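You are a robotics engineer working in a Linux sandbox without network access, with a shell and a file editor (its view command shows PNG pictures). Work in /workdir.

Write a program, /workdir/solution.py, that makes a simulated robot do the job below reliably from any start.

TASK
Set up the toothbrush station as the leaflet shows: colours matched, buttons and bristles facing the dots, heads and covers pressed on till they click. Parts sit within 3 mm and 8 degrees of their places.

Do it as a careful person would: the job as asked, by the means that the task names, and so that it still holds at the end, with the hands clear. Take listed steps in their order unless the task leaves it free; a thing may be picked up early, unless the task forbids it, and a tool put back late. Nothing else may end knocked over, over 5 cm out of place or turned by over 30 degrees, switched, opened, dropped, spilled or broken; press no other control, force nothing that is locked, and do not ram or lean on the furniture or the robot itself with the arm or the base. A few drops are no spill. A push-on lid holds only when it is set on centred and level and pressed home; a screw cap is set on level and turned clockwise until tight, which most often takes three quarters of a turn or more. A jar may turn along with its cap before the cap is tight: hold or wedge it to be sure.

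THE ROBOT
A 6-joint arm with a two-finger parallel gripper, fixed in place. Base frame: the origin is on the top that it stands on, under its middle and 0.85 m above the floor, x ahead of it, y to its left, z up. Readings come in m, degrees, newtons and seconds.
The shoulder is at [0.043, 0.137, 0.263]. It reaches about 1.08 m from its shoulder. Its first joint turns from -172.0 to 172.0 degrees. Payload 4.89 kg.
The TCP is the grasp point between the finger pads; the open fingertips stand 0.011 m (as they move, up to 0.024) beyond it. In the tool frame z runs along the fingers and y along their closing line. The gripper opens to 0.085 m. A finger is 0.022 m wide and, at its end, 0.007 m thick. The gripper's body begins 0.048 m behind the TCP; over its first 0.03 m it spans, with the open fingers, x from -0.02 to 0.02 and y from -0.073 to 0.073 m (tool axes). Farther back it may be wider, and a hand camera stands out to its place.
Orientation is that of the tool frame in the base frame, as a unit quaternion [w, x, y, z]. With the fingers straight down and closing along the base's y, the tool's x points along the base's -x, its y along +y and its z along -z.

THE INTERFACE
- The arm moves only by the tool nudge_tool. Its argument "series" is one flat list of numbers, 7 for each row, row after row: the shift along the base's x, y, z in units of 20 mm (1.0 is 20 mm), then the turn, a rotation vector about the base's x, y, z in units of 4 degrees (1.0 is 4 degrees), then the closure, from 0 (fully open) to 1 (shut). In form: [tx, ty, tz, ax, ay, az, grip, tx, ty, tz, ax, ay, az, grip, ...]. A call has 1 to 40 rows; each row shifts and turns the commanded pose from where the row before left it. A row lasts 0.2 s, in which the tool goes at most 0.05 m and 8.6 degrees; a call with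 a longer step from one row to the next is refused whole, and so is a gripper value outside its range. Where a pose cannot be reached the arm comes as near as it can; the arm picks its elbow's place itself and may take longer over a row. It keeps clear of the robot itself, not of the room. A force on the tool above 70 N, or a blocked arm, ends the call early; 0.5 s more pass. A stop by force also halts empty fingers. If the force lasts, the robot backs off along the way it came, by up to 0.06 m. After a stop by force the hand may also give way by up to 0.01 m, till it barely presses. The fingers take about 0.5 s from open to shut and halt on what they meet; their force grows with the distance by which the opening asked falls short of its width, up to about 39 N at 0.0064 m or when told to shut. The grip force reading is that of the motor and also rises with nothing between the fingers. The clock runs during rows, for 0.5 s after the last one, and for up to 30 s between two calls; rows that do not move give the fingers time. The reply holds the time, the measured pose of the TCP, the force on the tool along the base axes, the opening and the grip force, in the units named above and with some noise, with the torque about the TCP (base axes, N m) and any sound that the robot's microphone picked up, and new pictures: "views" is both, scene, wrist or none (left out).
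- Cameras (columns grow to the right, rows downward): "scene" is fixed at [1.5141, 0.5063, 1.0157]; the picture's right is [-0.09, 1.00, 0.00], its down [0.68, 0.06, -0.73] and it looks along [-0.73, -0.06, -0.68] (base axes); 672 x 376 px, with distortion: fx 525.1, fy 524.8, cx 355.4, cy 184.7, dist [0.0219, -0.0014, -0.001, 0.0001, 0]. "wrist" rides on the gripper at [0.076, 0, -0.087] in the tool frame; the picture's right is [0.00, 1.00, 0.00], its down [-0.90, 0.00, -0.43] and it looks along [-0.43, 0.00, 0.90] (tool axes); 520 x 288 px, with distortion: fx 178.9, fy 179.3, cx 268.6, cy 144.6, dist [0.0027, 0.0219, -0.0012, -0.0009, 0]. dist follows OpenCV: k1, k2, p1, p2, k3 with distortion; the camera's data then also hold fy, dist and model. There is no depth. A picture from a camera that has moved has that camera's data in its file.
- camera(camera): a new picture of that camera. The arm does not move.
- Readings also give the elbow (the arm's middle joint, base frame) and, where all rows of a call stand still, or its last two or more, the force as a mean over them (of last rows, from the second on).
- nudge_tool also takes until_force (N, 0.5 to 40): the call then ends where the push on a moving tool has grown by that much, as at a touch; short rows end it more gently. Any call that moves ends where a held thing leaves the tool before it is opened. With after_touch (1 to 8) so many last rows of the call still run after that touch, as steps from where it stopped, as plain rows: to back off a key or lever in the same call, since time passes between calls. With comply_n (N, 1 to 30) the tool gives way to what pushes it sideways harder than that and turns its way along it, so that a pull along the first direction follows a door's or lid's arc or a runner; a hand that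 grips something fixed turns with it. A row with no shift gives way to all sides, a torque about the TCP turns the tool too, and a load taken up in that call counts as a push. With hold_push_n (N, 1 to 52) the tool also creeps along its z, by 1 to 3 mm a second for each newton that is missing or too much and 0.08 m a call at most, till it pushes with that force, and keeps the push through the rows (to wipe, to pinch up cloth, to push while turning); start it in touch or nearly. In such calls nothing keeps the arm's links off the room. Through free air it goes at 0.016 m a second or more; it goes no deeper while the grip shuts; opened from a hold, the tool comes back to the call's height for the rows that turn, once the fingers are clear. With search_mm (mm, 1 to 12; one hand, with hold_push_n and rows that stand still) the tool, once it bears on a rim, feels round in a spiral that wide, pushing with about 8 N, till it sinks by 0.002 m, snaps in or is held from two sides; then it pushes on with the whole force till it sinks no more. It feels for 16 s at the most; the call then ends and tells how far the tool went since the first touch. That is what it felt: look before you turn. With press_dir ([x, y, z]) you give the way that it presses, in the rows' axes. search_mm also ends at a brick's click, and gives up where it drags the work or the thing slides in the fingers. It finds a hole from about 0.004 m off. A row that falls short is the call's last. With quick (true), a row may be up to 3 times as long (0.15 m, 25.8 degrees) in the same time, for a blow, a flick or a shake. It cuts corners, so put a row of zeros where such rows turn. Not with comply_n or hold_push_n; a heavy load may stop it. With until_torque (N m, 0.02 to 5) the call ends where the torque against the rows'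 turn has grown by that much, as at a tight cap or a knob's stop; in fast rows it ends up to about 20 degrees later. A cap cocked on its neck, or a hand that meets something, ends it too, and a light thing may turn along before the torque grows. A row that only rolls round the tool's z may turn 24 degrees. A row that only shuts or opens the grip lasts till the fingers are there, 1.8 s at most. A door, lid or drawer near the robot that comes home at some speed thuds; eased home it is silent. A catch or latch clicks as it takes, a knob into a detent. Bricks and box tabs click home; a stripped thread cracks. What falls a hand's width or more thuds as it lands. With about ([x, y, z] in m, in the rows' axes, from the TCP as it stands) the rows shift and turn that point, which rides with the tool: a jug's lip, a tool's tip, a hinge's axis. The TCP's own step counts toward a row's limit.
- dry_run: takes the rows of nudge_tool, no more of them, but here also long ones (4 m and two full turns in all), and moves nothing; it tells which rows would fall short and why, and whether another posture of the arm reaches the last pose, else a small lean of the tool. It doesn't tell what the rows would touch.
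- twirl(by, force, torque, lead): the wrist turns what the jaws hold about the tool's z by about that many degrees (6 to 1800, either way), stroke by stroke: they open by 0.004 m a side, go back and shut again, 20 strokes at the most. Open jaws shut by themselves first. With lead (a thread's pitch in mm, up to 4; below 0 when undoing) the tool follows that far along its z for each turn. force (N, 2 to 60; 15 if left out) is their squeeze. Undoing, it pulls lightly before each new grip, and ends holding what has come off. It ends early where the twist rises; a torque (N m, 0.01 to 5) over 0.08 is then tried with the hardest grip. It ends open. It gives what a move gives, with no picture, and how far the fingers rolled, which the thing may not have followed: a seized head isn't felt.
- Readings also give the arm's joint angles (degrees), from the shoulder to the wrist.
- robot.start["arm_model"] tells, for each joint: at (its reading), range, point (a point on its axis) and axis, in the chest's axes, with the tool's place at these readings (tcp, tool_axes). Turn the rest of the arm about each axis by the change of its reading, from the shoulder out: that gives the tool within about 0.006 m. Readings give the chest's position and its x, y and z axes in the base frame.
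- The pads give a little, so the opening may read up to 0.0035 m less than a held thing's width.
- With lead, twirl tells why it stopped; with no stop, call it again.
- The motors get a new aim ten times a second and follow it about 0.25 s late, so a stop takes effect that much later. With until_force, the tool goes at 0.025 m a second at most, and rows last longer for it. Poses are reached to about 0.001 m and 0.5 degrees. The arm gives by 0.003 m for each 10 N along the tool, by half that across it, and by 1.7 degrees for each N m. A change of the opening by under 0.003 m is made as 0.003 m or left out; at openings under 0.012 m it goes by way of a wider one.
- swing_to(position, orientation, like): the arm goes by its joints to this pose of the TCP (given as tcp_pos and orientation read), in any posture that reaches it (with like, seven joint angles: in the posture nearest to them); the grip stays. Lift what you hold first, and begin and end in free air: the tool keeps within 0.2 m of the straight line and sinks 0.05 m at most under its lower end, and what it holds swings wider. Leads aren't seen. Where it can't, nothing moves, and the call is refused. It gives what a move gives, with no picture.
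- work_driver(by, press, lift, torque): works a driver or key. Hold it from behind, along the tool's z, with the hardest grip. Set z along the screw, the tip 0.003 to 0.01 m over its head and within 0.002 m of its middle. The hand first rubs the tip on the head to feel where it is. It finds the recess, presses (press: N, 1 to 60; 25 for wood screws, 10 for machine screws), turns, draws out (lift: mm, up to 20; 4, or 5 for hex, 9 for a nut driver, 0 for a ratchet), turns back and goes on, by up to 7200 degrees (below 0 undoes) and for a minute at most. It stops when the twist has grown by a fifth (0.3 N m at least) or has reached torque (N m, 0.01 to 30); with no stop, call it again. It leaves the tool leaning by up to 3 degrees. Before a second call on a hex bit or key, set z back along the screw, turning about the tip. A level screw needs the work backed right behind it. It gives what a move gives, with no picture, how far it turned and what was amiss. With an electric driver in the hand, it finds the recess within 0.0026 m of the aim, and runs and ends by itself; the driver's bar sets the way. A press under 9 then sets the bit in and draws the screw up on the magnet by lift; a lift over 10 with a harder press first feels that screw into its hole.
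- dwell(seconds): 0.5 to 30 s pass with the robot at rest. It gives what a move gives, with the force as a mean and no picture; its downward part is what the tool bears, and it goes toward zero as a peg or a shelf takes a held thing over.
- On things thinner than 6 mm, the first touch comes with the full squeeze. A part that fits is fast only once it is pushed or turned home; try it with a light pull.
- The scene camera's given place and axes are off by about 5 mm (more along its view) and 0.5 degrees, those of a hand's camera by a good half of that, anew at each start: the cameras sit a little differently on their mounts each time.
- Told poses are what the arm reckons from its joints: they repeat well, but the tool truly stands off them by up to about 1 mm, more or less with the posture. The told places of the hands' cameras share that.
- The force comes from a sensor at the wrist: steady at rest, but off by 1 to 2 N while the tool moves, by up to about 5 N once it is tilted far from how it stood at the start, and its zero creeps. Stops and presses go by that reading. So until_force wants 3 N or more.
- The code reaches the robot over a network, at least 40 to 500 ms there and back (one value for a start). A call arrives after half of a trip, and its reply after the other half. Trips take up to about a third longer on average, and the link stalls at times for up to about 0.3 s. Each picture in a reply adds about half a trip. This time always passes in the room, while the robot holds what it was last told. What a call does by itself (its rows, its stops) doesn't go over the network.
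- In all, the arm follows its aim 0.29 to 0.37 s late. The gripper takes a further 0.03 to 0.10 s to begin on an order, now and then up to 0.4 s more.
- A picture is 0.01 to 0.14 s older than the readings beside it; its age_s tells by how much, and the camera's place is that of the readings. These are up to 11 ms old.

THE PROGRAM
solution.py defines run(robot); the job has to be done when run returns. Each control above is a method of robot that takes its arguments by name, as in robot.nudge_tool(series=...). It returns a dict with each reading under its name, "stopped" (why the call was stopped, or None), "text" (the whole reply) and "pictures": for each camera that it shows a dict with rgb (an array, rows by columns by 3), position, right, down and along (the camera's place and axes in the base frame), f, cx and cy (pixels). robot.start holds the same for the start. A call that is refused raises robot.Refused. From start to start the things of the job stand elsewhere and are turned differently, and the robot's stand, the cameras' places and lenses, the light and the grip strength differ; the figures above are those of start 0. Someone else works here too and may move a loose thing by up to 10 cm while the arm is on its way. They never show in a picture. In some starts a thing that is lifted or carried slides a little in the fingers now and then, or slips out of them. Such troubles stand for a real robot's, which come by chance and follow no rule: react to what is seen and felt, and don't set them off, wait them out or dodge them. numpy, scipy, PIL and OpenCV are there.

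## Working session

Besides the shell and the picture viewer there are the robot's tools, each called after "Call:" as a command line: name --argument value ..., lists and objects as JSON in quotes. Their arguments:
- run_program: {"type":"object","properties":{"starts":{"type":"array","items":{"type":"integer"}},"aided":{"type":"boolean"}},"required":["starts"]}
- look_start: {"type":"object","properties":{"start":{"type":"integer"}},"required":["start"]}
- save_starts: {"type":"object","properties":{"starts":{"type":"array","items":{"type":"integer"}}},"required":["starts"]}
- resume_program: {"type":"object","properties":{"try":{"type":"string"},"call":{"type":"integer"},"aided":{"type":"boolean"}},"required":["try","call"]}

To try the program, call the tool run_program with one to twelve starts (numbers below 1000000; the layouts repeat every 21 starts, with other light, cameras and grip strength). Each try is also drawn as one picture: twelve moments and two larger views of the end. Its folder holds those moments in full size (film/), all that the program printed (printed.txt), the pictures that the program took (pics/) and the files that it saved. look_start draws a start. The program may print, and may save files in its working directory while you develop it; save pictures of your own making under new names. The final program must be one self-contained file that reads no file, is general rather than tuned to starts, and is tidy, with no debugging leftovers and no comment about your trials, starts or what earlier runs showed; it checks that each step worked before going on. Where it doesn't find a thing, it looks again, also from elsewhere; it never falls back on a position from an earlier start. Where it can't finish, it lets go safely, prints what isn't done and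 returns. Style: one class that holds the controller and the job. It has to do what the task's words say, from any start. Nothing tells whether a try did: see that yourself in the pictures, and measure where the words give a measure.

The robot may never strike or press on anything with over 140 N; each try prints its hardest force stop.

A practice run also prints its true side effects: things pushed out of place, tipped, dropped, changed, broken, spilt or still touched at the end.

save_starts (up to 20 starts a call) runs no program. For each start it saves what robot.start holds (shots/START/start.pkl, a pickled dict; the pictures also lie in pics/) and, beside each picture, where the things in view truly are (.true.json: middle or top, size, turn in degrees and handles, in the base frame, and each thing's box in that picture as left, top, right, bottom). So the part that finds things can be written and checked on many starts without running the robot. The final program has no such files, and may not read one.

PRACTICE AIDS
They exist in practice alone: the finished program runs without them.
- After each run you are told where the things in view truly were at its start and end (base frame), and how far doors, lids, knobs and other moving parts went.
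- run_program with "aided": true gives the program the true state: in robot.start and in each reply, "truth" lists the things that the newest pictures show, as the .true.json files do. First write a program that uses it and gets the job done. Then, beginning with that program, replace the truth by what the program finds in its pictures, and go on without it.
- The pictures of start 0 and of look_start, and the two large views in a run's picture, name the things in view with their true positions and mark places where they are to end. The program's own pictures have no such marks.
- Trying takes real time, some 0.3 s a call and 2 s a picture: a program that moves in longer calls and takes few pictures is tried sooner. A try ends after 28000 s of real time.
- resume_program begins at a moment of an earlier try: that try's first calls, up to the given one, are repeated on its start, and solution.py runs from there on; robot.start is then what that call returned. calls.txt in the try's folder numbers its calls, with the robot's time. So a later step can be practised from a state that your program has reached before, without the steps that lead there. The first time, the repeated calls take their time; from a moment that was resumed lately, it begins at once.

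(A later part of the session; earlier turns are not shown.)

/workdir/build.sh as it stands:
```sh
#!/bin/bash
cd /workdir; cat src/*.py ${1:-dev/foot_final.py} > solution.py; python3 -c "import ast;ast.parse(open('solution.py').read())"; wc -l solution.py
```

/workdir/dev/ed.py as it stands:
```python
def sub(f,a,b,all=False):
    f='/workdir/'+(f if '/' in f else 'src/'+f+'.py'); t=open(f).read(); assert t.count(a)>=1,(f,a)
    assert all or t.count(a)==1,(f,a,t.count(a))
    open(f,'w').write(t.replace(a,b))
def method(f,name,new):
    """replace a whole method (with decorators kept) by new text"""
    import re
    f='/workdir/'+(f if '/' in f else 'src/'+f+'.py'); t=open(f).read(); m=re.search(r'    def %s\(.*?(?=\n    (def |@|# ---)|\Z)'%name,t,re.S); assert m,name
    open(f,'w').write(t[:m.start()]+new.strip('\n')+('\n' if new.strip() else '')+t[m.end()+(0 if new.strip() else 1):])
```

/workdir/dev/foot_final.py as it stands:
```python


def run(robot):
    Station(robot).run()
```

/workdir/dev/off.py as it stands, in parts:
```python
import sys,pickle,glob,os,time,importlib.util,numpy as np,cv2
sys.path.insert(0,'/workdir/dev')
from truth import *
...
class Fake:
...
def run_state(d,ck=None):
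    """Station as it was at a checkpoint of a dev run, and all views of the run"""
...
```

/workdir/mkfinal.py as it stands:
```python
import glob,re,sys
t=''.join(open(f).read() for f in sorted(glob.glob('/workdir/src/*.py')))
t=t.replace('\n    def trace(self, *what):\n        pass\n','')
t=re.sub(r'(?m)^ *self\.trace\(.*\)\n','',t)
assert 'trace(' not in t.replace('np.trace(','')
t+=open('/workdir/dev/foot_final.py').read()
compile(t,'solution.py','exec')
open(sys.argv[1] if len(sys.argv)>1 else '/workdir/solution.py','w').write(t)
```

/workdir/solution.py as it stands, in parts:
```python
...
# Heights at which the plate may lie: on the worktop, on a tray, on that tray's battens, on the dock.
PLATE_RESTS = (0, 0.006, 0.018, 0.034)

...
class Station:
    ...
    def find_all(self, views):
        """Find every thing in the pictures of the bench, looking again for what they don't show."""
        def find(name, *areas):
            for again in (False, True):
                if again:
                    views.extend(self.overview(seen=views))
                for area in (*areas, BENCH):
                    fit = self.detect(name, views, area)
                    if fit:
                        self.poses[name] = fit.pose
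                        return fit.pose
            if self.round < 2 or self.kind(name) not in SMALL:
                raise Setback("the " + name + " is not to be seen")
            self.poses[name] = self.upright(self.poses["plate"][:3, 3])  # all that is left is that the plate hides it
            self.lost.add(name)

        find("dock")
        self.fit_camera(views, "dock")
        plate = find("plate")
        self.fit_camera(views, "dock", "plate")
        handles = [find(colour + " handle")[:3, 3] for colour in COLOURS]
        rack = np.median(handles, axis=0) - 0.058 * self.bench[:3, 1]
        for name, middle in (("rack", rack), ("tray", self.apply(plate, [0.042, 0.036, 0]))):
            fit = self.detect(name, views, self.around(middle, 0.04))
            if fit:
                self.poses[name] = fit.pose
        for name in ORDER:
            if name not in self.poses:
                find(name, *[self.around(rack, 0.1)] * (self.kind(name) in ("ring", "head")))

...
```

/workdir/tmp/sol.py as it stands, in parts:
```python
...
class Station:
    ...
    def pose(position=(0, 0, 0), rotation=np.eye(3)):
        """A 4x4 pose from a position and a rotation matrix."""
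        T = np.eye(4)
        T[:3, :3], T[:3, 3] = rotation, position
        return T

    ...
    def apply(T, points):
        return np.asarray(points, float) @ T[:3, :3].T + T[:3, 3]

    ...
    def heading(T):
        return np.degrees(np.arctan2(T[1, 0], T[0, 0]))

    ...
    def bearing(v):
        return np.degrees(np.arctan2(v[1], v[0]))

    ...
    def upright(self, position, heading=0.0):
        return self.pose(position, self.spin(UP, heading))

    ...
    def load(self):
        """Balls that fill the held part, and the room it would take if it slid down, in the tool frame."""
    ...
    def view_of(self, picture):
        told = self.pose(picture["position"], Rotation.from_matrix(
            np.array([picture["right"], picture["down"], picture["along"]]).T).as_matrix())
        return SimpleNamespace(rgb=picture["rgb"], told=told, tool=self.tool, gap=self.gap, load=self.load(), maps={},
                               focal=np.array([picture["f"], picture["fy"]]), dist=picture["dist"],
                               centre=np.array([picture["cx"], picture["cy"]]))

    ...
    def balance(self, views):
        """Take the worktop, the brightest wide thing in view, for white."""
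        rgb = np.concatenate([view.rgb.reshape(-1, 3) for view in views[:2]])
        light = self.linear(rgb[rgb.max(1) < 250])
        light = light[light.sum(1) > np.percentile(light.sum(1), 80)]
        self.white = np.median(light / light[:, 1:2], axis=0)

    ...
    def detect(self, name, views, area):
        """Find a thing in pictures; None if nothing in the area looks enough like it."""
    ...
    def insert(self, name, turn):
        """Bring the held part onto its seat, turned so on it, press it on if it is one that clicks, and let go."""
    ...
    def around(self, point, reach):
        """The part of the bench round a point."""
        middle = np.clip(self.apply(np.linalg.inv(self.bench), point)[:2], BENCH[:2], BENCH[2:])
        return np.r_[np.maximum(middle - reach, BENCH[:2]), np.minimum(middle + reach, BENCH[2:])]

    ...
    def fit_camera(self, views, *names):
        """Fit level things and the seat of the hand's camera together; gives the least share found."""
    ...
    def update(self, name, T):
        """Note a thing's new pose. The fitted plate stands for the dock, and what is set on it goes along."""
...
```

View /workdir/tmp/a.png

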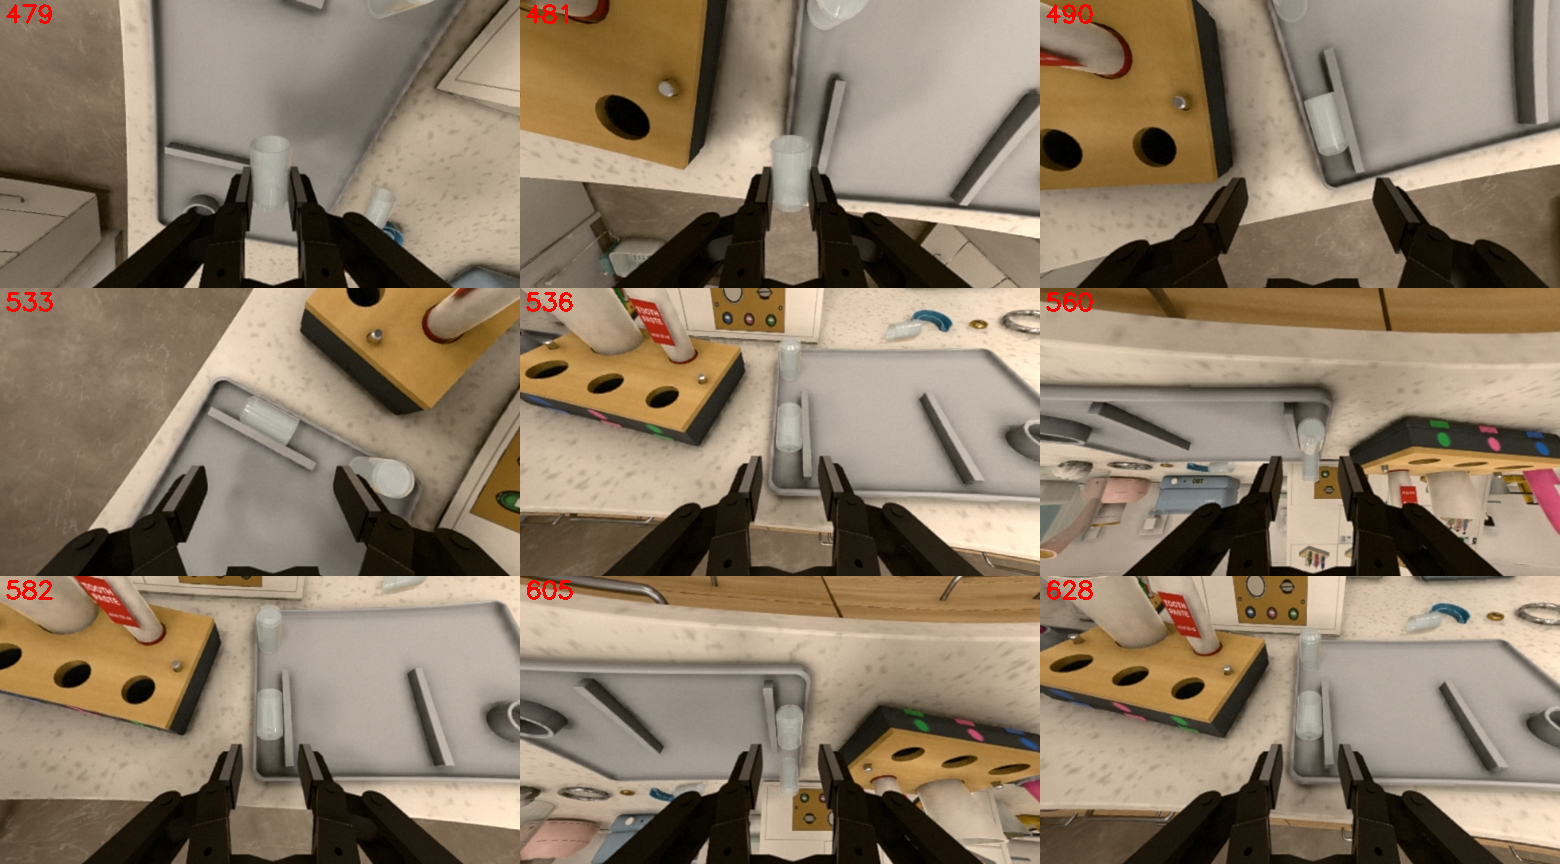

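```bash
cd /workdir; cat > tmp/t81.py <<'EOF'
import sys; sys.path.insert(0,'/workdir/tmp')
from t70 import *
d='runs/033_start192'
calls=[int(l.split()[0]) for l in open(d+'/calls.txt') if l.split()[-1]=='camera']
st=pickle.load(open('/workdir/shots/3/start.pkl','rb')); s=sol.Station(Fake(st)); V=[]
for f in sorted(glob.glob(d+'/pics/*_wrist.json'),key=lambda f:int(os.path.basename(f)[:-11])):
    p=json.load(open(f)); p['rgb']=cv2.imread(f[:-4]+'png')[:,:,::-1].copy()
    v=s.view_of(p); v.tool=v.told@np.linalg.inv(s.eye); V.append(v)
of=dict(zip(calls[-len(V):],V)); vs=[of[n] for n in (153,155,157,159,161,163)]
sc=st['pictures']['scene']; eye,along=np.array(sc['position']),np.array(sc['along']); c=eye-along*eye[2]/along[2]
s.bench=s.upright(c,s.bearing(c))@s.pose([0,.11,0]); s.fixtures.update(leaflet=[],clutter=[])
s.balance(vs); s.bench=s.detect('leaflet',vs[:2],(-0.3,-0.2,0.3,0.2)).pose
s.poses['dock']=s.detect('dock',vs,sol.BENCH).pose; s.fit_camera(vs,'dock'); P=s.poses['plate']=s.detect('plate',vs,sol.BENCH).pose
show=lambda f:f and (round(f.share,2),(f.pose[:2,3]*1000).round(),round(s.heading(f.pose)))
print('near plate',show(s.detect('tray',vs,s.around(s.apply(P,[.042,.036,0]),.04))),'whole bench',show(s.detect('tray',vs,sol.BENCH)))
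print('true tray',s.apply(s.upright([.682,.579,0],48),[.042,.035,0]))
for d in sorted(glob.glob('runs/02[145]_*'))[1:]:
    s,V=run_state(d); vs=[v for v in V if v.n<=14 and v.tool[2,3]>.2][:6]; out=[]
    for v in vs: v.maps={}
    for n in('tray','rack'):
        if n not in s.poses: continue
        T=s.poses.pop(n); f=s.detect(n,vs,sol.BENCH); s.poses[n]=T
        out.append(f'{n} '+(f'{f.share:.2f} {np.linalg.norm(f.pose[:2,3]-T[:2,3])*1000:.0f}mm' if f else 'None'))
    print(d.split('start')[-1],*out,end=' | ',flush=True)
EOF
OMP_NUM_THREADS=1 python tmp/t81.py
```

```text
near plate None whole bench (np.float64(0.48), array([324., 272.]), 45)
true tray [0.6841 0.6336 0.    ]
26 tray 0.65 0mm rack None | 32 tray 0.73 2mm rack 0.67 5mm | 35 tray 0.65 2mm rack 0.50 350mm | 36 tray 0.60 1mm rack 0.58 1mm | 37 tray 0.63 4mm rack 0.48 620mm | 38 tray 0.58 2mm rack 0.48 247mm | 39 tray 0.59 0mm rack 0.69 1mm | 40 tray 0.67 1mm rack 0.65 1mm | 41 | 46 tray 0.56 248mm rack 0.53 305mm | 49 tray 0.59 0mm rack 0.52 251mm | 43 tray 0.63 0mm rack 0.56 585mm | 45 tray 0.50 1mm rack 0.54 1mm | 47 tray 0.49 0mm rack 0.62 0mm | 51 tray 0.59 1mm rack 0.55 621mm | 53 tray 0.67 1mm rack 0.67 1mm | 54 tray 0.64 1mm rack 0.48 529mm | 56 tray 0.60 1mm rack None | 57 tray 0.61 1mm rack 0.54 264mm | 60 tray 0.64 2mm rack 0.64 4mm | 62 tray 0.72 1mm rack 0.50 613mm | 67 tray 0.65 0mm rack 0.67 1mm | 70 tray 0.49 2mm rack 0.48 243mm | 100 tray 0.62 1mm rack 0.50 618mm | 101 tray 0.56 1mm rack 0.60 222mm | 103 tray 0.62 1mm rack 0.75 1mm | 81 tray 0.63 0mm rack 0.72 1mm | 84 tray 0.49 1mm rack 0.55 554mm | 86 tray 0.56 1mm rack 0.68 0mm | 89 tray 0.67 0mm rack 0.59 308mm | 90 tray 0.53 0mm rack 0.63 1mm | 92 tray 0.65 1mm rack 0.50 548mm | 94 tray 0.52 11mm rack 0.61 2mm | 96 tray 0.60 0mm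 rack None | 97 tray 0.69 2mm rack 0.59 1mm | 
```

```bash
cd /workdir; python - <<'EOF'
import sys; sys.path.insert(0,'/workdir/dev')
from ed import *
sub('50_see','''        for name, middle in (("rack", rack), ("tray", self.apply(plate, [0.042, 0.036, 0]))):
            fit = self.detect(name, views, self.around(middle, 0.04))
            if fit:
                self.poses[name] = fit.pose
''','''        tray = plate @ self.pose([0.042, 0.036, -plate[2, 3]])
        for name, middle in (("rack", rack), ("tray", tray[:3, 3])):
            fit = self.detect(name, views, self.around(middle, 0.04))
            if fit:
                self.poses[name] = fit.pose
        if abs(plate[2, 3] - BATTENS) < 0.003:
            self.poses.setdefault("tray", tray)
''')
sub('00_head','''PLATE_RESTS = (0, 0.006, 0.018, 0.034)''','''BATTENS = 0.018
PLATE_RESTS = (0, 0.006, BATTENS, 0.034)''')
EOF
cat > tmp/t82.py <<'EOF'
import sys; sys.path.insert(0,'/workdir/dev')
from off import *
for d in sorted(glob.glob('runs/02[45]_*')):
    s,V=run_state(d); vs=[v for v in V if v.n<=14 and v.tool[2,3]>.2][:6]
    for v in vs: v.maps={}
    P=s.poses['plate']; G=P@s.pose([.042,.036,-P[2,3]]); D=np.linalg.inv(G)@s.poses['tray']
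    T=s.poses.pop('rack'); f=s.detect('rack',vs,s.around(T[:3,3],.04))
    print(d.split('start')[-1],round(P[2,3],3),(D[:2,3]*1000).round(),round(s.heading(D)),f and round(f.share,2),end=' | ')
EOF
OMP_NUM_THREADS=1 python tmp/t82.py
cat > dev/foot_resume.py <<'EOF'


class Test(Station):
    def fit_camera(self, views, *names):
        self.poses["tray"] = self.upright([0.6841, 0.6336, 0], 48)
        return super().fit_camera(views, *names)


def run(robot):
    pictures = {}
    for camera in ("scene", "wrist"):
        reply = robot.camera(camera=camera)
        pictures.update(reply["pictures"])
    robot.start["pictures"] = pictures
    Test(robot).run()
EOF
python mkfinal.py; cp solution.py tmp/final_v4.py; ./build.sh dev/foot_resume.py
```

```text
43 0.018 [-2.  1.] 0 0.7 | 45 0.018 [-1.  0.] 0 0.55 | 47 0.018 [-1.  0.] 0 0.63 | 51 0.018 [-3. -0.] 0 0.69 | 53 0.018 [2. 1.] 0 0.67 | 54 0.018 [-4.  1.] 0 0.65 | 56 0.018 [0. 1.] 0 0.64 | 57 0.018 [-3. -0.] 0 0.64 | 60 0.018 [ 0. -2.] 0 0.63 | 62 0.018 [2. 1.] 0 0.65 | 67 0.018 [0. 1.] 0 0.68 | 70 0.018 [-3. -0.] 0 0.6 | 100 0.018 [-2.  1.] 0 0.66 | 101 0.018 [-2. -0.] 0 0.54 | 103 0.018 [-3.  0.] 0 0.75 | 81 0.018 [-2. -1.] 0 0.71 | 84 0.018 [1. 0.] 0 0.66 | 86 0.018 [-3. -0.] 0 0.68 | 89 0.018 [-3.  1.] -1 0.62 | 90 0.018 [-2.  1.] 0 0.63 | 92 0.018 [-3.  1.] 0 0.68 | 94 0.018 [-2. 11.] 2 0.61 | 96 0.018 [-3.  0.] 0 0.65 | 97 0.018 [-4. -0.] 0 0.59 | 1775 solution.py
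```

Call:
resume_program --try "030_start192" --call 100

```text
start 192: the program ran to its end; ended at 2916 s after 1033 calls; force stops 0; side effects: none; picture: runs/034_start192/film.png
truly, at the start (base frame, m): toothbrush dock middle [0.464, 0.427, 0.024], turned 34.0 degrees; bamboo deck plate middle [0.682, 0.579, 0.021], turned 48.0 degrees; blue toothbrush handle middle [0.26, 0.279, 0.076], turned 45.0 degrees; blue name ring middle [0.394, 0.243, 0.01], turned 45.0 degrees; pink toothbrush handle middle [0.31, 0.328, 0.076], turned 45.0 degrees; pink name ring middle [0.295, 0.144, 0.01], turned 45.0 degrees; green toothbrush handle middle [0.21, 0.23, 0.076], turned 45.0 degrees; green name ring middle [0.345, 0.194, 0.01], turned 45.0 degrees; white rinsing cup middle [0.718, 0.744, 0.049], turned 48.0 degrees; toothpaste tube with the red cap middle [0.585, 0.628, 0.068], turned 83.0 degrees; blue brush head middle [0.253, 0.187, 0.038], turned 45.0 degrees; clear head cover middle [0.547, 0.587, 0.019], turned -56.0 degrees; pink brush head middle [0.302, 0.236, 0.038], turned 45.0 degrees; clear head cover middle [0.62, 0.675, 0.019], turned 96.0 degrees; green brush head middle [0.352, 0.286, 0.038], turned 45.0 degrees; clear head cover middle [0.621, 0.757, 0.013], turned 40.0 degrees
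truly, at the end (base frame, m): toothbrush dock middle [0.464, 0.427, 0.024], turned 34.0 degrees; bamboo deck plate middle [0.464, 0.427, 0.037], turned 34.0 degrees; blue toothbrush handle middle [0.433, 0.363, 0.084], turned 35.0 degrees; blue name ring middle [0.433, 0.363, 0.13], turned 79.0 degrees; pink toothbrush handle middle [0.483, 0.398, 0.084], turned 35.0 degrees; pink name ring middle [0.483, 0.398, 0.13], turned 49.0 degrees; green toothbrush handle middle [0.536, 0.433, 0.084], turned 35.0 degrees; green name ring middle [0.536, 0.433, 0.13], turned 73.0 degrees; white rinsing cup middle [0.416, 0.427, 0.057], turned 28.0 degrees; toothpaste tube with the red cap middle [0.486, 0.474, 0.076], turned 35.0 degrees; blue brush head middle [0.433, 0.363, 0.166], turned 35.0 degrees; clear head cover middle [0.433, 0.363, 0.182], turned -91.0 degrees; pink brush head middle [0.483, 0.398, 0.166], turned 33.0 degrees; clear head cover middle [0.483, 0.398, 0.182], turned -143.0 degrees; green brush head middle [0.536, 0.433, 0.166], turned 34.0 degrees; clear head cover middle [0.536, 0.433, 0.182], turned -51.0 degrees
Setback: the third cover is not to be seen
Setback: the third cover is not to be seen
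Setback: the third cover does not go into its place
The toothbrush station is set up.
```

```bash
cd /workdir; python mkfinal.py; cmp solution.py tmp/final_v4.py && echo restored
```

```text
restored
```

```bash
cd /workdir; cmp solution.py tmp/final_v4.py && echo "solution = v4"; tail -5 solution.py; grep -c "trace\|Test" solution.py
```

```text
solution = v4
        self.travel(self.pose(self.apply(self.bench, [-0.1, -0.2, 0.4]), self.hand(self.heading(self.bench) + 90)))


def run(robot):
    Station(robot).run()
1
```

Call:
run_program --starts '[192,191,193,195,197,199,201,202,204,206,208,213]'

```text
start 192: the program ran to its end; ended at 1679 s after 661 calls; force stops 0; side effects: none; picture: runs/035_start192/film.png
truly, at the start (base frame, m): toothbrush dock middle [0.464, 0.427, 0.024], turned 34.0 degrees; bamboo deck plate middle [0.682, 0.579, 0.021], turned 48.0 degrees; blue toothbrush handle middle [0.26, 0.279, 0.076], turned 45.0 degrees; blue name ring middle [0.394, 0.243, 0.01], turned 45.0 degrees; pink toothbrush handle middle [0.31, 0.328, 0.076], turned 45.0 degrees; pink name ring middle [0.295, 0.144, 0.01], turned 45.0 degrees; green toothbrush handle middle [0.21, 0.23, 0.076], turned 45.0 degrees; green name ring middle [0.345, 0.194, 0.01], turned 45.0 degrees; white rinsing cup middle [0.718, 0.744, 0.049], turned 48.0 degrees; toothpaste tube with the red cap middle [0.585, 0.628, 0.068], turned 83.0 degrees; blue brush head middle [0.253, 0.187, 0.038], turned 45.0 degrees; clear head cover middle [0.547, 0.587, 0.019], turned -56.0 degrees; pink brush head middle [0.302, 0.236, 0.038], turned 45.0 degrees; clear head cover middle [0.62, 0.675, 0.019], turned 96.0 degrees; green brush head middle [0.352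, 0.286, 0.038], turned 45.0 degrees; clear head cover middle [0.621, 0.757, 0.013], turned 40.0 degrees
truly, at the end (base frame, m): toothbrush dock middle [0.464, 0.427, 0.024], turned 34.0 degrees; bamboo deck plate middle [0.464, 0.427, 0.037], turned 34.0 degrees; blue toothbrush handle middle [0.432, 0.364, 0.084], turned 36.0 degrees; blue name ring middle [0.432, 0.364, 0.13], turned 65.0 degrees; pink toothbrush handle middle [0.483, 0.398, 0.084], turned 37.0 degrees; pink name ring middle [0.483, 0.398, 0.13], turned 51.0 degrees; green toothbrush handle middle [0.535, 0.434, 0.084], turned 34.0 degrees; green name ring middle [0.535, 0.434, 0.13], turned 60.0 degrees; white rinsing cup middle [0.415, 0.428, 0.057], turned 20.0 degrees; toothpaste tube with the red cap middle [0.485, 0.475, 0.076], turned 35.0 degrees; blue brush head middle [0.432, 0.364, 0.166], turned 36.0 degrees; clear head cover middle [0.432, 0.364, 0.182], turned -34.0 degrees; pink brush head middle [0.483, 0.398, 0.166], turned 36.0 degrees; clear head cover middle [0.483, 0.398, 0.182], turned -87.0 degrees; green brush head middle [0.535, 0.434, 0.166], turned 34.0 degrees; clear head cover middle [0.535, 0.434, 0.182], turned 37.0 degrees
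The toothbrush station is set up.

start 191: the program ran to its end; ended at 1475 s after 623 calls; force stops 0; side effects: none; picture: runs/035_start191/film.png
truly, at the start (base frame, m): toothbrush dock middle [0.691, -0.073, 0.024], turned -161.0 degrees; bamboo deck plate middle [0.942, -0.064, 0.021], turned -2.0 degrees; blue toothbrush handle middle [0.398, 0.019, 0.076], turned 1.0 degrees; blue name ring middle [0.47, -0.1, 0.01], turned 1.0 degrees; pink toothbrush handle middle [0.468, 0.02, 0.076], turned 1.0 degrees; pink name ring middle [0.33, -0.102, 0.01], turned 1.0 degrees; green toothbrush handle middle [0.328, 0.018, 0.076], turned 1.0 degrees; green name ring middle [0.4, -0.101, 0.01], turned 1.0 degrees; white rinsing cup middle [1.092, 0.015, 0.049], turned -2.0 degrees; toothpaste tube with the red cap middle [1.092, -0.085, 0.068], turned -2.0 degrees; blue brush head middle [0.329, -0.042, 0.038], turned 1.0 degrees; clear head cover middle [0.855, 0.043, 0.019], turned -91.0 degrees; pink brush head middle [0.399, -0.041, 0.038], turned 1.0 degrees; clear head cover middle [1.017, 0.047, 0.019], turned 171.0 degrees; green brush head middle [0.469, -0.04, 0.038], turned 1.0 degrees; clear head cover middle [0.973, 0.045, 0.03], turned -2.0 degrees
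truly, at the end (base frame, m): toothbrush dock middle [0.691, -0.073, 0.024], turned -161.0 degrees; bamboo deck plate middle [0.691, -0.073, 0.037], turned -161.0 degrees; blue toothbrush handle middle [0.738, -0.021, 0.084], turned -160.0 degrees; blue name ring middle [0.738, -0.021, 0.13], turned 13.0 degrees; pink toothbrush handle middle [0.68, -0.04, 0.084], turned -157.0 degrees; pink name ring middle [0.679, -0.04, 0.13], turned -13.0 degrees; green toothbrush handle middle [0.621, -0.06, 0.084], turned -161.0 degrees; green name ring middle [0.621, -0.06, 0.13], turned 66.0 degrees; white rinsing cup middle [0.739, -0.086, 0.057], turned 6.0 degrees; toothpaste tube with the red cap middle [0.657, -0.114, 0.076], turned -161.0 degrees; blue brush head middle [0.738, -0.02, 0.166], turned -162.0 degrees; clear head cover middle [0.739, -0.021, 0.182], turned 146.0 degrees; pink brush head middle [0.679, -0.04, 0.166], turned -158.0 degrees; clear head cover middle [0.621, -0.06, 0.182], turned -81.0 degrees; green brush head middle [0.621, -0.06, 0.166], turned -161.0 degrees; clear head cover middle [0.68, -0.04, 0.182], turned 26.0 degrees
Setback: the first cover is no longer where it was
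The toothbrush station is set up.

start 193: the program ran to its end; ended at 1380 s after 584 calls; force stops 0; side effects: none; picture: runs/035_start193/film.png
truly, at the start (base frame, m): toothbrush dock middle [0.489, -0.492, 0.024], turned -38.0 degrees; bamboo deck plate middle [0.659, -0.668, 0.021], turned -45.0 degrees; blue toothbrush handle middle [0.323, -0.219, 0.076], turned -41.0 degrees; blue name ring middle [0.296, -0.355, 0.01], turned -41.0 degrees; pink toothbrush handle middle [0.375, -0.265, 0.076], turned -41.0 degrees; pink name ring middle [0.191, -0.263, 0.01], turned -41.0 degrees; green toothbrush handle middle [0.27, -0.173, 0.076], turned -41.0 degrees; green name ring middle [0.243, -0.309, 0.01], turned -41.0 degrees; white rinsing cup middle [0.822, -0.713, 0.049], turned -45.0 degrees; toothpaste tube with the red cap middle [0.753, -0.785, 0.068], turned -45.0 degrees; blue brush head middle [0.23, -0.218, 0.038], turned -41.0 degrees; clear head cover middle [0.685, -0.539, 0.03], turned -45.0 degrees; pink brush head middle [0.283, -0.264, 0.038], turned -41.0 degrees; clear head cover middle [0.707, -0.576, 0.019], turned 103.0 degrees; green brush head middle [0.335, -0.311, 0.038], turned -41.0 degrees; clear head cover middle [0.755, -0.609, 0.03], turned -45.0 degrees
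truly, at the end (base frame, m): toothbrush dock middle [0.489, -0.492, 0.024], turned -38.0 degrees; bamboo deck plate middle [0.49, -0.492, 0.037], turned -38.0 degrees; blue toothbrush handle middle [0.419, -0.48, 0.084], turned -39.0 degrees; blue name ring middle [0.42, -0.48, 0.13], turned -23.0 degrees; pink toothbrush handle middle [0.468, -0.519, 0.084], turned -38.0 degrees; pink name ring middle [0.468, -0.518, 0.13], turned -22.0 degrees; green toothbrush handle middle [0.516, -0.557, 0.084], turned -40.0 degrees; green name ring middle [0.516, -0.557, 0.13], turned -24.0 degrees; white rinsing cup middle [0.474, -0.445, 0.057], turned -24.0 degrees; toothpaste tube with the red cap middle [0.541, -0.499, 0.076], turned -38.0 degrees; blue brush head middle [0.419, -0.48, 0.166], turned -39.0 degrees; clear head cover middle [0.468, -0.519, 0.182], turned -46.0 degrees; pink brush head middle [0.468, -0.519, 0.166], turned -39.0 degrees; clear head cover middle [0.516, -0.558, 0.182], turned -168.0 degrees; green brush head middle [0.516, -0.558, 0.166], turned -40.0 degrees; clear head cover middle [0.419, -0.48, 0.182], turned -106.0 degrees
The toothbrush station is set up.

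start 195: the program ran to its end; ended at 1376 s after 604 calls; force stops 0; side effects: none; picture: runs/035_start195/film.png
truly, at the start (base frame, m): toothbrush dock middle [0.665, -0.05, 0.024], turned -133.0 degrees; bamboo deck plate middle [0.925, -0.064, 0.021], turned 0.0 degrees; blue toothbrush handle middle [0.406, 0.028, 0.076], turned 0.0 degrees; blue name ring middle [0.476, -0.092, 0.01], turned 0.0 degrees; pink toothbrush handle middle [0.476, 0.028, 0.076], turned 0.0 degrees; pink name ring middle [0.336, -0.093, 0.01], turned 0.0 degrees; green toothbrush handle middle [0.336, 0.027, 0.076], turned 0.0 degrees; green name ring middle [0.406, -0.092, 0.01], turned 0.0 degrees; white rinsing cup middle [1.071, 0.021, 0.049], turned 0.0 degrees; toothpaste tube with the red cap middle [1.075, -0.079, 0.068], turned 0.0 degrees; blue brush head middle [0.336, -0.033, 0.038], turned 0.0 degrees; clear head cover middle [0.851, 0.045, 0.03], turned 0.0 degrees; pink brush head middle [0.406, -0.033, 0.038], turned 0.0 degrees; clear head cover middle [1.107, 0.095, 0.013], turned 177.0 degrees; green brush head middle [0.476, -0.032, 0.038], turned 0.0 degrees; clear head cover middle [0.948, 0.103, 0.013], turned 91.0 degrees
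truly, at the end (base frame, m): toothbrush dock middle [0.694, -0.04, 0.024], turned -132.0 degrees; bamboo deck plate middle [0.694, -0.04, 0.037], turned -132.0 degrees; blue toothbrush handle middle [0.709, 0.029, 0.084], turned -132.0 degrees; blue name ring middle [0.709, 0.029, 0.13], turned 28.0 degrees; pink toothbrush handle middle [0.668, -0.016, 0.084], turned -133.0 degrees; pink name ring middle [0.667, -0.017, 0.13], turned 10.0 degrees; green toothbrush handle middle [0.628, -0.063, 0.084], turned -131.0 degrees; green name ring middle [0.628, -0.063, 0.13], turned 6.0 degrees; white rinsing cup middle [0.742, -0.028, 0.057], turned 19.0 degrees; toothpaste tube with the red cap middle [0.684, -0.091, 0.076], turned -130.0 degrees; blue brush head middle [0.709, 0.029, 0.166], turned -133.0 degrees; clear head cover middle [0.709, 0.029, 0.182], turned -5.0 degrees; pink brush head middle [0.668, -0.016, 0.166], turned -132.0 degrees; clear head cover middle [0.628, -0.063, 0.182], turned -82.0 degrees; green brush head middle [0.628, -0.063, 0.166], turned -132.0 degrees; clear head cover middle [0.668, -0.017, 0.182], turned 170.0 degrees
The toothbrush station is set up.

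start 197: the program ran to its end; ended at 1397 s after 547 calls; force stops 1, the hardest at 78 N; side effects: none; picture: runs/035_start197/film.png
truly, at the start (base frame, m): toothbrush dock middle [0.707, -0.05, 0.024], turned -89.0 degrees; bamboo deck plate middle [0.946, -0.069, 0.021], turned 1.0 degrees; blue toothbrush handle middle [0.401, 0.014, 0.076], turned -4.0 degrees; blue name ring middle [0.462, -0.111, 0.01], turned -4.0 degrees; pink toothbrush handle middle [0.471, 0.009, 0.076], turned -4.0 degrees; pink name ring middle [0.323, -0.101, 0.01], turned -4.0 degrees; green toothbrush handle middle [0.331, 0.019, 0.076], turned -4.0 degrees; green name ring middle [0.392, -0.106, 0.01], turned -4.0 degrees; white rinsing cup middle [1.104, 0.006, 0.049], turned 176.0 degrees; toothpaste tube with the red cap middle [1.096, -0.084, 0.068], turned 1.0 degrees; blue brush head middle [0.327, -0.041, 0.038], turned -4.0 degrees; clear head cover middle [0.871, 0.04, 0.03], turned 1.0 degrees; pink brush head middle [0.397, -0.046, 0.038], turned -4.0 degrees; clear head cover middle [1.034, 0.094, 0.013], turned -179.0 degrees; green brush head middle [0.467, -0.051, 0.038], turned -4.0 degrees; clear head cover middle [0.971, 0.041, 0.03], turned 1.0 degrees
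truly, at the end (base frame, m): toothbrush dock middle [0.707, -0.05, 0.024], turned -89.0 degrees; bamboo deck plate middle [0.707, -0.05, 0.037], turned -89.0 degrees; blue toothbrush handle middle [0.672, 0.012, 0.084], turned -88.0 degrees; blue name ring middle [0.672, 0.012, 0.13], turned -3.0 degrees; pink toothbrush handle middle [0.673, -0.05, 0.084], turned -88.0 degrees; pink name ring middle [0.673, -0.05, 0.13], turned 12.0 degrees; green toothbrush handle middle [0.674, -0.112, 0.084], turned -89.0 degrees; green name ring middle [0.674, -0.112, 0.13], turned 85.0 degrees; white rinsing cup middle [0.734, -0.01, 0.057], turned -154.0 degrees; toothpaste tube with the red cap middle [0.736, -0.094, 0.076], turned -90.0 degrees; blue brush head middle [0.671, 0.012, 0.166], turned -89.0 degrees; clear head cover middle [0.674, -0.112, 0.182], turned -7.0 degrees; pink brush head middle [0.673, -0.05, 0.166], turned -90.0 degrees; clear head cover middle [0.672, 0.012, 0.182], turned -119.0 degrees; green brush head middle [0.674, -0.112, 0.166], turned -89.0 degrees; clear head cover middle [0.673, -0.05, 0.182], turned -9.0 degrees
The toothbrush station is set up.

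start 199: the program ran to its end; ended at 1462 s after 618 calls; force stops 0; side effects: none; picture: runs/035_start199/film.png
truly, at the start (base frame, m): toothbrush dock middle [0.66, -0.046, 0.024], turned 136.0 degrees; bamboo deck plate middle [0.915, -0.068, 0.021], turned -4.0 degrees; blue toothbrush handle middle [0.402, 0.023, 0.076], turned -6.0 degrees; blue name ring middle [0.459, -0.104, 0.01], turned -6.0 degrees; pink toothbrush handle middle [0.472, 0.015, 0.076], turned -6.0 degrees; pink name ring middle [0.32, -0.088, 0.01], turned -6.0 degrees; green toothbrush handle middle [0.333, 0.031, 0.076], turned -6.0 degrees; green name ring middle [0.389, -0.096, 0.01], turned -6.0 degrees; white rinsing cup middle [1.068, 0.004, 0.049], turned -4.0 degrees; toothpaste tube with the red cap middle [1.063, -0.096, 0.068], turned -4.0 degrees; blue brush head middle [0.326, -0.029, 0.038], turned -6.0 degrees; clear head cover middle [0.85, 0.046, 0.03], turned -4.0 degrees; pink brush head middle [0.396, -0.037, 0.038], turned -6.0 degrees; clear head cover middle [0.922, 0.038, 0.019], turned 173.0 degrees; green brush head middle [0.465, -0.045, 0.038], turned -6.0 degrees; clear head cover middle [0.975, 0.042, 0.019], turned 161.0 degrees
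truly, at the end (base frame, m): toothbrush dock middle [0.641, -0.069, 0.024], turned 136.0 degrees; bamboo deck plate middle [0.641, -0.07, 0.037], turned 136.0 degrees; blue toothbrush handle middle [0.71, -0.088, 0.084], turned 137.0 degrees; blue name ring middle [0.71, -0.088, 0.13], turned -5.0 degrees; pink toothbrush handle middle [0.664, -0.045, 0.084], turned 138.0 degrees; pink name ring middle [0.664, -0.045, 0.13], turned -4.0 degrees; green toothbrush handle middle [0.62, -0.002, 0.084], turned 135.0 degrees; green name ring middle [0.62, -0.002, 0.13], turned 39.0 degrees; white rinsing cup middle [0.651, -0.117, 0.057], turned -2.0 degrees; toothpaste tube with the red cap middle [0.589, -0.059, 0.076], turned 137.0 degrees; blue brush head middle [0.71, -0.087, 0.166], turned 138.0 degrees; clear head cover middle [0.71, -0.088, 0.182], turned -15.0 degrees; pink brush head middle [0.665, -0.045, 0.166], turned 139.0 degrees; clear head cover middle [0.62, -0.002, 0.182], turned -74.0 degrees; green brush head middle [0.62, -0.002, 0.166], turned 136.0 degrees; clear head cover middle [0.664, -0.045, 0.182], turned -77.0 degrees
Setback: the arm was stopped on its way: stopped in row 7: the held thing left the tool; the commanded pose is now the measured one
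The toothbrush station is set up.

start 201: the program ran to its end; ended at 1534 s after 608 calls; force stops 0; side effects: none; picture: runs/035_start201/film.png
truly, at the start (base frame, m): toothbrush dock middle [0.685, 0.003, 0.024], turned -109.0 degrees; bamboo deck plate middle [0.939, -0.027, 0.021], turned -1.0 degrees; blue toothbrush handle middle [0.408, 0.081, 0.076], turned 2.0 degrees; blue name ring middle [0.482, -0.036, 0.01], turned 2.0 degrees; pink toothbrush handle middle [0.478, 0.083, 0.076], turned 2.0 degrees; pink name ring middle [0.343, -0.042, 0.01], turned 2.0 degrees; green toothbrush handle middle [0.338, 0.078, 0.076], turned 2.0 degrees; green name ring middle [0.413, -0.039, 0.01], turned 2.0 degrees; white rinsing cup middle [1.087, 0.054, 0.049], turned -1.0 degrees; toothpaste tube with the red cap middle [1.089, -0.046, 0.068], turned -1.0 degrees; blue brush head middle [0.34, 0.018, 0.038], turned 2.0 degrees; clear head cover middle [0.868, 0.083, 0.03], turned -1.0 degrees; pink brush head middle [0.41, 0.02, 0.038], turned 2.0 degrees; clear head cover middle [1.102, 0.157, 0.013], turned 94.0 degrees; green brush head middle [0.48, 0.023, 0.038], turned 2.0 degrees; clear head cover middle [0.968, 0.082, 0.03], turned -1.0 degrees
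truly, at the end (base frame, m): toothbrush dock middle [0.682, 0.003, 0.024], turned -108.0 degrees; bamboo deck plate middle [0.683, 0.004, 0.037], turned -108.0 degrees; blue toothbrush handle middle [0.668, 0.072, 0.084], turned -109.0 degrees; blue name ring middle [0.668, 0.073, 0.13], turned -1.0 degrees; pink toothbrush handle middle [0.649, 0.013, 0.084], turned -108.0 degrees; pink name ring middle [0.649, 0.013, 0.13], turned 16.0 degrees; green toothbrush handle middle [0.63, -0.045, 0.084], turned -108.0 degrees; green name ring middle [0.63, -0.045, 0.13], turned 56.0 degrees; white rinsing cup middle [0.721, 0.033, 0.057], turned 25.0 degrees; toothpaste tube with the red cap middle [0.694, -0.049, 0.076], turned -105.0 degrees; blue brush head middle [0.667, 0.073, 0.166], turned -110.0 degrees; clear head cover middle [0.63, -0.045, 0.182], turned -17.0 degrees; pink brush head middle [0.649, 0.013, 0.166], turned -108.0 degrees; clear head cover middle [0.668, 0.072, 0.182], turned 133.0 degrees; green brush head middle [0.63, -0.045, 0.166], turned -108.0 degrees; clear head cover middle [0.649, 0.013, 0.182], turned -1.0 degrees
Setback: the plate can't be found
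The toothbrush station is set up.

start 202: the program ran to its end; ended at 1523 s after 707 calls; force stops 0; side effects: none; picture: runs/035_start202/film.png
truly, at the start (base frame, m): toothbrush dock middle [0.675, -0.018, 0.024], turned 14.0 degrees; bamboo deck plate middle [0.928, -0.08, 0.021], turned 1.0 degrees; blue toothbrush handle middle [0.399, 0.016, 0.076], turned -3.0 degrees; blue name ring middle [0.461, -0.108, 0.01], turned -3.0 degrees; pink toothbrush handle middle [0.469, 0.012, 0.076], turned -3.0 degrees; pink name ring middle [0.322, -0.099, 0.01], turned -3.0 degrees; green toothbrush handle middle [0.329, 0.021, 0.076], turned -3.0 degrees; green name ring middle [0.392, -0.103, 0.01], turned -3.0 degrees; white rinsing cup middle [1.074, 0.006, 0.049], turned 1.0 degrees; toothpaste tube with the red cap middle [1.083, -0.127, 0.068], turned 112.0 degrees; blue brush head middle [0.325, -0.04, 0.038], turned -3.0 degrees; clear head cover middle [0.855, 0.032, 0.019], turned -86.0 degrees; pink brush head middle [0.395, -0.044, 0.038], turned -3.0 degrees; clear head cover middle [1.013, 0.017, 0.019], turned -66.0 degrees; green brush head middle [0.465, -0.048, 0.038], turned -3.0 degrees; clear head cover middle [0.913, 0.034, 0.019], turned 56.0 degrees
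truly, at the end (base frame, m): toothbrush dock middle [0.675, -0.018, 0.024], turned 14.0 degrees; bamboo deck plate middle [0.676, -0.019, 0.037], turned 14.0 degrees; blue toothbrush handle middle [0.623, -0.068, 0.084], turned 16.0 degrees; blue name ring middle [0.623, -0.068, 0.13], turned 25.0 degrees; pink toothbrush handle middle [0.683, -0.053, 0.084], turned 15.0 degrees; pink name ring middle [0.683, -0.052, 0.13], turned 11.0 degrees; green toothbrush handle middle [0.744, -0.037, 0.084], turned 14.0 degrees; green name ring middle [0.744, -0.038, 0.13], turned 23.0 degrees; white rinsing cup middle [0.629, -0.002, 0.057], turned 32.0 degrees; toothpaste tube with the red cap middle [0.713, 0.019, 0.076], turned 14.0 degrees; blue brush head middle [0.623, -0.068, 0.166], turned 15.0 degrees; clear head cover middle [0.683, -0.053, 0.182], turned -100.0 degrees; pink brush head middle [0.683, -0.053, 0.166], turned 16.0 degrees; clear head cover middle [0.623, -0.068, 0.182], turned -40.0 degrees; green brush head middle [0.744, -0.038, 0.166], turned 13.0 degrees; clear head cover middle [0.744, -0.038, 0.182], turned -78.0 degrees
Setback: the third cover is no longer where it was
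The toothbrush station is set up.

start 204: the program ran to its end; ended at 1272 s after 560 calls; force stops 0; side effects: none; picture: runs/035_start204/film.png
truly, at the start (base frame, m): toothbrush dock middle [0.685, -0.081, 0.024], turned -175.0 degrees; bamboo deck plate middle [0.928, -0.075, 0.021], turned -1.0 degrees; blue toothbrush handle middle [0.42, 0.017, 0.076], turned 4.0 degrees; blue name ring middle [0.499, -0.097, 0.01], turned 4.0 degrees; pink toothbrush handle middle [0.49, 0.022, 0.076], turned 4.0 degrees; pink name ring middle [0.359, -0.108, 0.01], turned 4.0 degrees; green toothbrush handle middle [0.35, 0.012, 0.076], turned 4.0 degrees; green name ring middle [0.429, -0.103, 0.01], turned 4.0 degrees; white rinsing cup middle [1.076, 0.006, 0.049], turned -1.0 degrees; toothpaste tube with the red cap middle [1.094, -0.064, 0.068], turned 129.0 degrees; blue brush head middle [0.355, -0.049, 0.038], turned 4.0 degrees; clear head cover middle [0.856, 0.036, 0.03], turned -1.0 degrees; pink brush head middle [0.425, -0.043, 0.038], turned 4.0 degrees; clear head cover middle [0.907, 0.02, 0.019], turned -87.0 degrees; green brush head middle [0.494, -0.038, 0.038], turned 4.0 degrees; clear head cover middle [0.956, 0.034, 0.03], turned -1.0 degrees
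truly, at the end (base frame, m): toothbrush dock middle [0.685, -0.08, 0.024], turned -175.0 degrees; bamboo deck plate middle [0.686, -0.08, 0.037], turned -175.0 degrees; blue toothbrush handle middle [0.744, -0.04, 0.084], turned -174.0 degrees; blue name ring middle [0.744, -0.04, 0.13], turned 25.0 degrees; pink toothbrush handle middle [0.682, -0.045, 0.084], turned -175.0 degrees; pink name ring middle [0.682, -0.045, 0.13], turned 22.0 degrees; green toothbrush handle middle [0.621, -0.051, 0.084], turned -173.0 degrees; green name ring middle [0.621, -0.051, 0.13], turned 13.0 degrees; white rinsing cup middle [0.728, -0.104, 0.057], turned 15.0 degrees; toothpaste tube with the red cap middle [0.643, -0.111, 0.076], turned -175.0 degrees; blue brush head middle [0.744, -0.04, 0.166], turned -174.0 degrees; clear head cover middle [0.621, -0.052, 0.182], turned -9.0 degrees; pink brush head middle [0.682, -0.045, 0.166], turned -176.0 degrees; clear head cover middle [0.683, -0.046, 0.182], turned -109.0 degrees; green brush head middle [0.621, -0.051, 0.166], turned -174.0 degrees; clear head cover middle [0.744, -0.04, 0.182], turned 0.0 degrees
The toothbrush station is set up.

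start 206: the program ran to its end; ended at 1393 s after 578 calls; force stops 0; side effects: none; picture: runs/035_start206/film.png
truly, at the start (base frame, m): toothbrush dock middle [0.476, 0.407, 0.024], turned 49.0 degrees; bamboo deck plate middle [0.692, 0.591, 0.021], turned 47.0 degrees; blue toothbrush handle middle [0.264, 0.282, 0.076], turned 42.0 degrees; blue name ring middle [0.397, 0.241, 0.01], turned 42.0 degrees; pink toothbrush handle middle [0.315, 0.329, 0.076], turned 42.0 degrees; pink name ring middle [0.293, 0.146, 0.01], turned 42.0 degrees; green toothbrush handle middle [0.212, 0.235, 0.076], turned 42.0 degrees; green name ring middle [0.345, 0.194, 0.01], turned 42.0 degrees; white rinsing cup middle [0.73, 0.756, 0.049], turned 47.0 degrees; toothpaste tube with the red cap middle [0.805, 0.691, 0.068], turned 47.0 degrees; blue brush head middle [0.253, 0.19, 0.038], turned 42.0 degrees; clear head cover middle [0.562, 0.612, 0.03], turned 47.0 degrees; pink brush head middle [0.305, 0.238, 0.038], turned 42.0 degrees; clear head cover middle [0.67, 0.712, 0.019], turned 63.0 degrees; green brush head middle [0.356, 0.285, 0.038], turned 42.0 degrees; clear head cover middle [0.629, 0.685, 0.03], turned 47.0 degrees
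truly, at the end (base frame, m): toothbrush dock middle [0.476, 0.407, 0.024], turned 49.0 degrees; bamboo deck plate middle [0.475, 0.407, 0.037], turned 48.0 degrees; blue toothbrush handle middle [0.461, 0.338, 0.084], turned 48.0 degrees; blue name ring middle [0.461, 0.338, 0.13], turned 58.0 degrees; pink toothbrush handle middle [0.502, 0.384, 0.084], turned 49.0 degrees; pink name ring middle [0.502, 0.384, 0.13], turned 41.0 degrees; green toothbrush handle middle [0.542, 0.431, 0.084], turned 48.0 degrees; green name ring middle [0.542, 0.431, 0.13], turned 52.0 degrees; white rinsing cup middle [0.429, 0.396, 0.057], turned 87.0 degrees; toothpaste tube with the red cap middle [0.485, 0.459, 0.076], turned 49.0 degrees; blue brush head middle [0.461, 0.338, 0.166], turned 49.0 degrees; clear head cover middle [0.461, 0.338, 0.182], turned 48.0 degrees; pink brush head middle [0.503, 0.384, 0.166], turned 49.0 degrees; clear head cover middle [0.542, 0.431, 0.182], turned -16.0 degrees; green brush head middle [0.542, 0.431, 0.166], turned 48.0 degrees; clear head cover middle [0.503, 0.384, 0.182], turned 37.0 degrees
Setback: the hand met something on its way to the third cover
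The toothbrush station is set up.

start 208: the program ran to its end; ended at 1349 s after 589 calls; force stops 0; side effects: none; picture: runs/035_start208/film.png
truly, at the start (base frame, m): toothbrush dock middle [0.664, -0.05, 0.024], turned -63.0 degrees; bamboo deck plate middle [0.956, -0.077, 0.021], turned 1.0 degrees; blue toothbrush handle middle [0.402, 0.017, 0.076], turned -2.0 degrees; blue name ring middle [0.468, -0.106, 0.01], turned -2.0 degrees; pink toothbrush handle middle [0.472, 0.014, 0.076], turned -2.0 degrees; pink name ring middle [0.328, -0.101, 0.01], turned -2.0 degrees; green toothbrush handle middle [0.332, 0.019, 0.076], turned -2.0 degrees; green name ring middle [0.398, -0.103, 0.01], turned -2.0 degrees; white rinsing cup middle [1.101, 0.01, 0.049], turned 1.0 degrees; toothpaste tube with the red cap middle [1.087, -0.062, 0.068], turned 98.0 degrees; blue brush head middle [0.33, -0.042, 0.038], turned -2.0 degrees; clear head cover middle [0.881, 0.031, 0.03], turned 1.0 degrees; pink brush head middle [0.4, -0.044, 0.038], turned -2.0 degrees; clear head cover middle [0.931, 0.032, 0.03], turned 1.0 degrees; green brush head middle [0.47, -0.046, 0.038], turned -2.0 degrees; clear head cover middle [0.981, 0.033, 0.03], turned 1.0 degrees
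truly, at the end (base frame, m): toothbrush dock middle [0.664, -0.05, 0.024], turned -63.0 degrees; bamboo deck plate middle [0.665, -0.05, 0.037], turned -63.0 degrees; blue toothbrush handle middle [0.606, -0.01, 0.084], turned -63.0 degrees; blue name ring middle [0.605, -0.01, 0.13], turned 25.0 degrees; pink toothbrush handle middle [0.634, -0.066, 0.084], turned -63.0 degrees; pink name ring middle [0.634, -0.066, 0.13], turned 2.0 degrees; green toothbrush handle middle [0.662, -0.122, 0.084], turned -63.0 degrees; green name ring middle [0.662, -0.122, 0.13], turned 8.0 degrees; white rinsing cup middle [0.672, -0.003, 0.057], turned 57.0 degrees; toothpaste tube with the red cap middle [0.709, -0.078, 0.076], turned -62.0 degrees; blue brush head middle [0.606, -0.01, 0.166], turned -64.0 degrees; clear head cover middle [0.662, -0.122, 0.182], turned -15.0 degrees; pink brush head middle [0.634, -0.066, 0.166], turned -64.0 degrees; clear head cover middle [0.634, -0.066, 0.182], turned -17.0 degrees; green brush head middle [0.662, -0.122, 0.166], turned -60.0 degrees; clear head cover middle [0.606, -0.01, 0.182], turned 2.0 degrees
The toothbrush station is set up.

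start 213: the program ran to its end; ended at 1653 s after 679 calls; force stops 0; side effects: none; picture: runs/035_start213/film.png
truly, at the start (base frame, m): toothbrush dock middle [0.464, 0.427, 0.024], turned 34.0 degrees; bamboo deck plate middle [0.682, 0.579, 0.021], turned 48.0 degrees; blue toothbrush handle middle [0.26, 0.279, 0.076], turned 45.0 degrees; blue name ring middle [0.394, 0.243, 0.01], turned 45.0 degrees; pink toothbrush handle middle [0.31, 0.328, 0.076], turned 45.0 degrees; pink name ring middle [0.295, 0.144, 0.01], turned 45.0 degrees; green toothbrush handle middle [0.21, 0.23, 0.076], turned 45.0 degrees; green name ring middle [0.345, 0.194, 0.01], turned 45.0 degrees; white rinsing cup middle [0.718, 0.744, 0.049], turned 48.0 degrees; toothpaste tube with the red cap middle [0.585, 0.628, 0.068], turned 83.0 degrees; blue brush head middle [0.253, 0.187, 0.038], turned 45.0 degrees; clear head cover middle [0.547, 0.587, 0.019], turned -56.0 degrees; pink brush head middle [0.302, 0.236, 0.038], turned 45.0 degrees; clear head cover middle [0.62, 0.675, 0.019], turned 96.0 degrees; green brush head middle [0.352, 0.286, 0.038], turned 45.0 degrees; clear head cover middle [0.621, 0.757, 0.013], turned 40.0 degrees
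truly, at the end (base frame, m): toothbrush dock middle [0.464, 0.427, 0.024], turned 34.0 degrees; bamboo deck plate middle [0.464, 0.426, 0.037], turned 34.0 degrees; blue toothbrush handle middle [0.433, 0.363, 0.084], turned 35.0 degrees; blue name ring middle [0.433, 0.363, 0.13], turned 82.0 degrees; pink toothbrush handle middle [0.484, 0.398, 0.084], turned 36.0 degrees; pink name ring middle [0.484, 0.398, 0.13], turned 61.0 degrees; green toothbrush handle middle [0.534, 0.433, 0.084], turned 33.0 degrees; green name ring middle [0.534, 0.433, 0.13], turned 109.0 degrees; white rinsing cup middle [0.416, 0.426, 0.057], turned 22.0 degrees; toothpaste tube with the red cap middle [0.485, 0.475, 0.076], turned 35.0 degrees; blue brush head middle [0.433, 0.363, 0.166], turned 35.0 degrees; clear head cover middle [0.433, 0.363, 0.182], turned -60.0 degrees; pink brush head middle [0.484, 0.398, 0.166], turned 35.0 degrees; clear head cover middle [0.534, 0.433, 0.182], turned -129.0 degrees; green brush head middle [0.534, 0.433, 0.166], turned 35.0 degrees; clear head cover middle [0.484, 0.398, 0.182], turned -82.0 degrees
The toothbrush station is set up.
```

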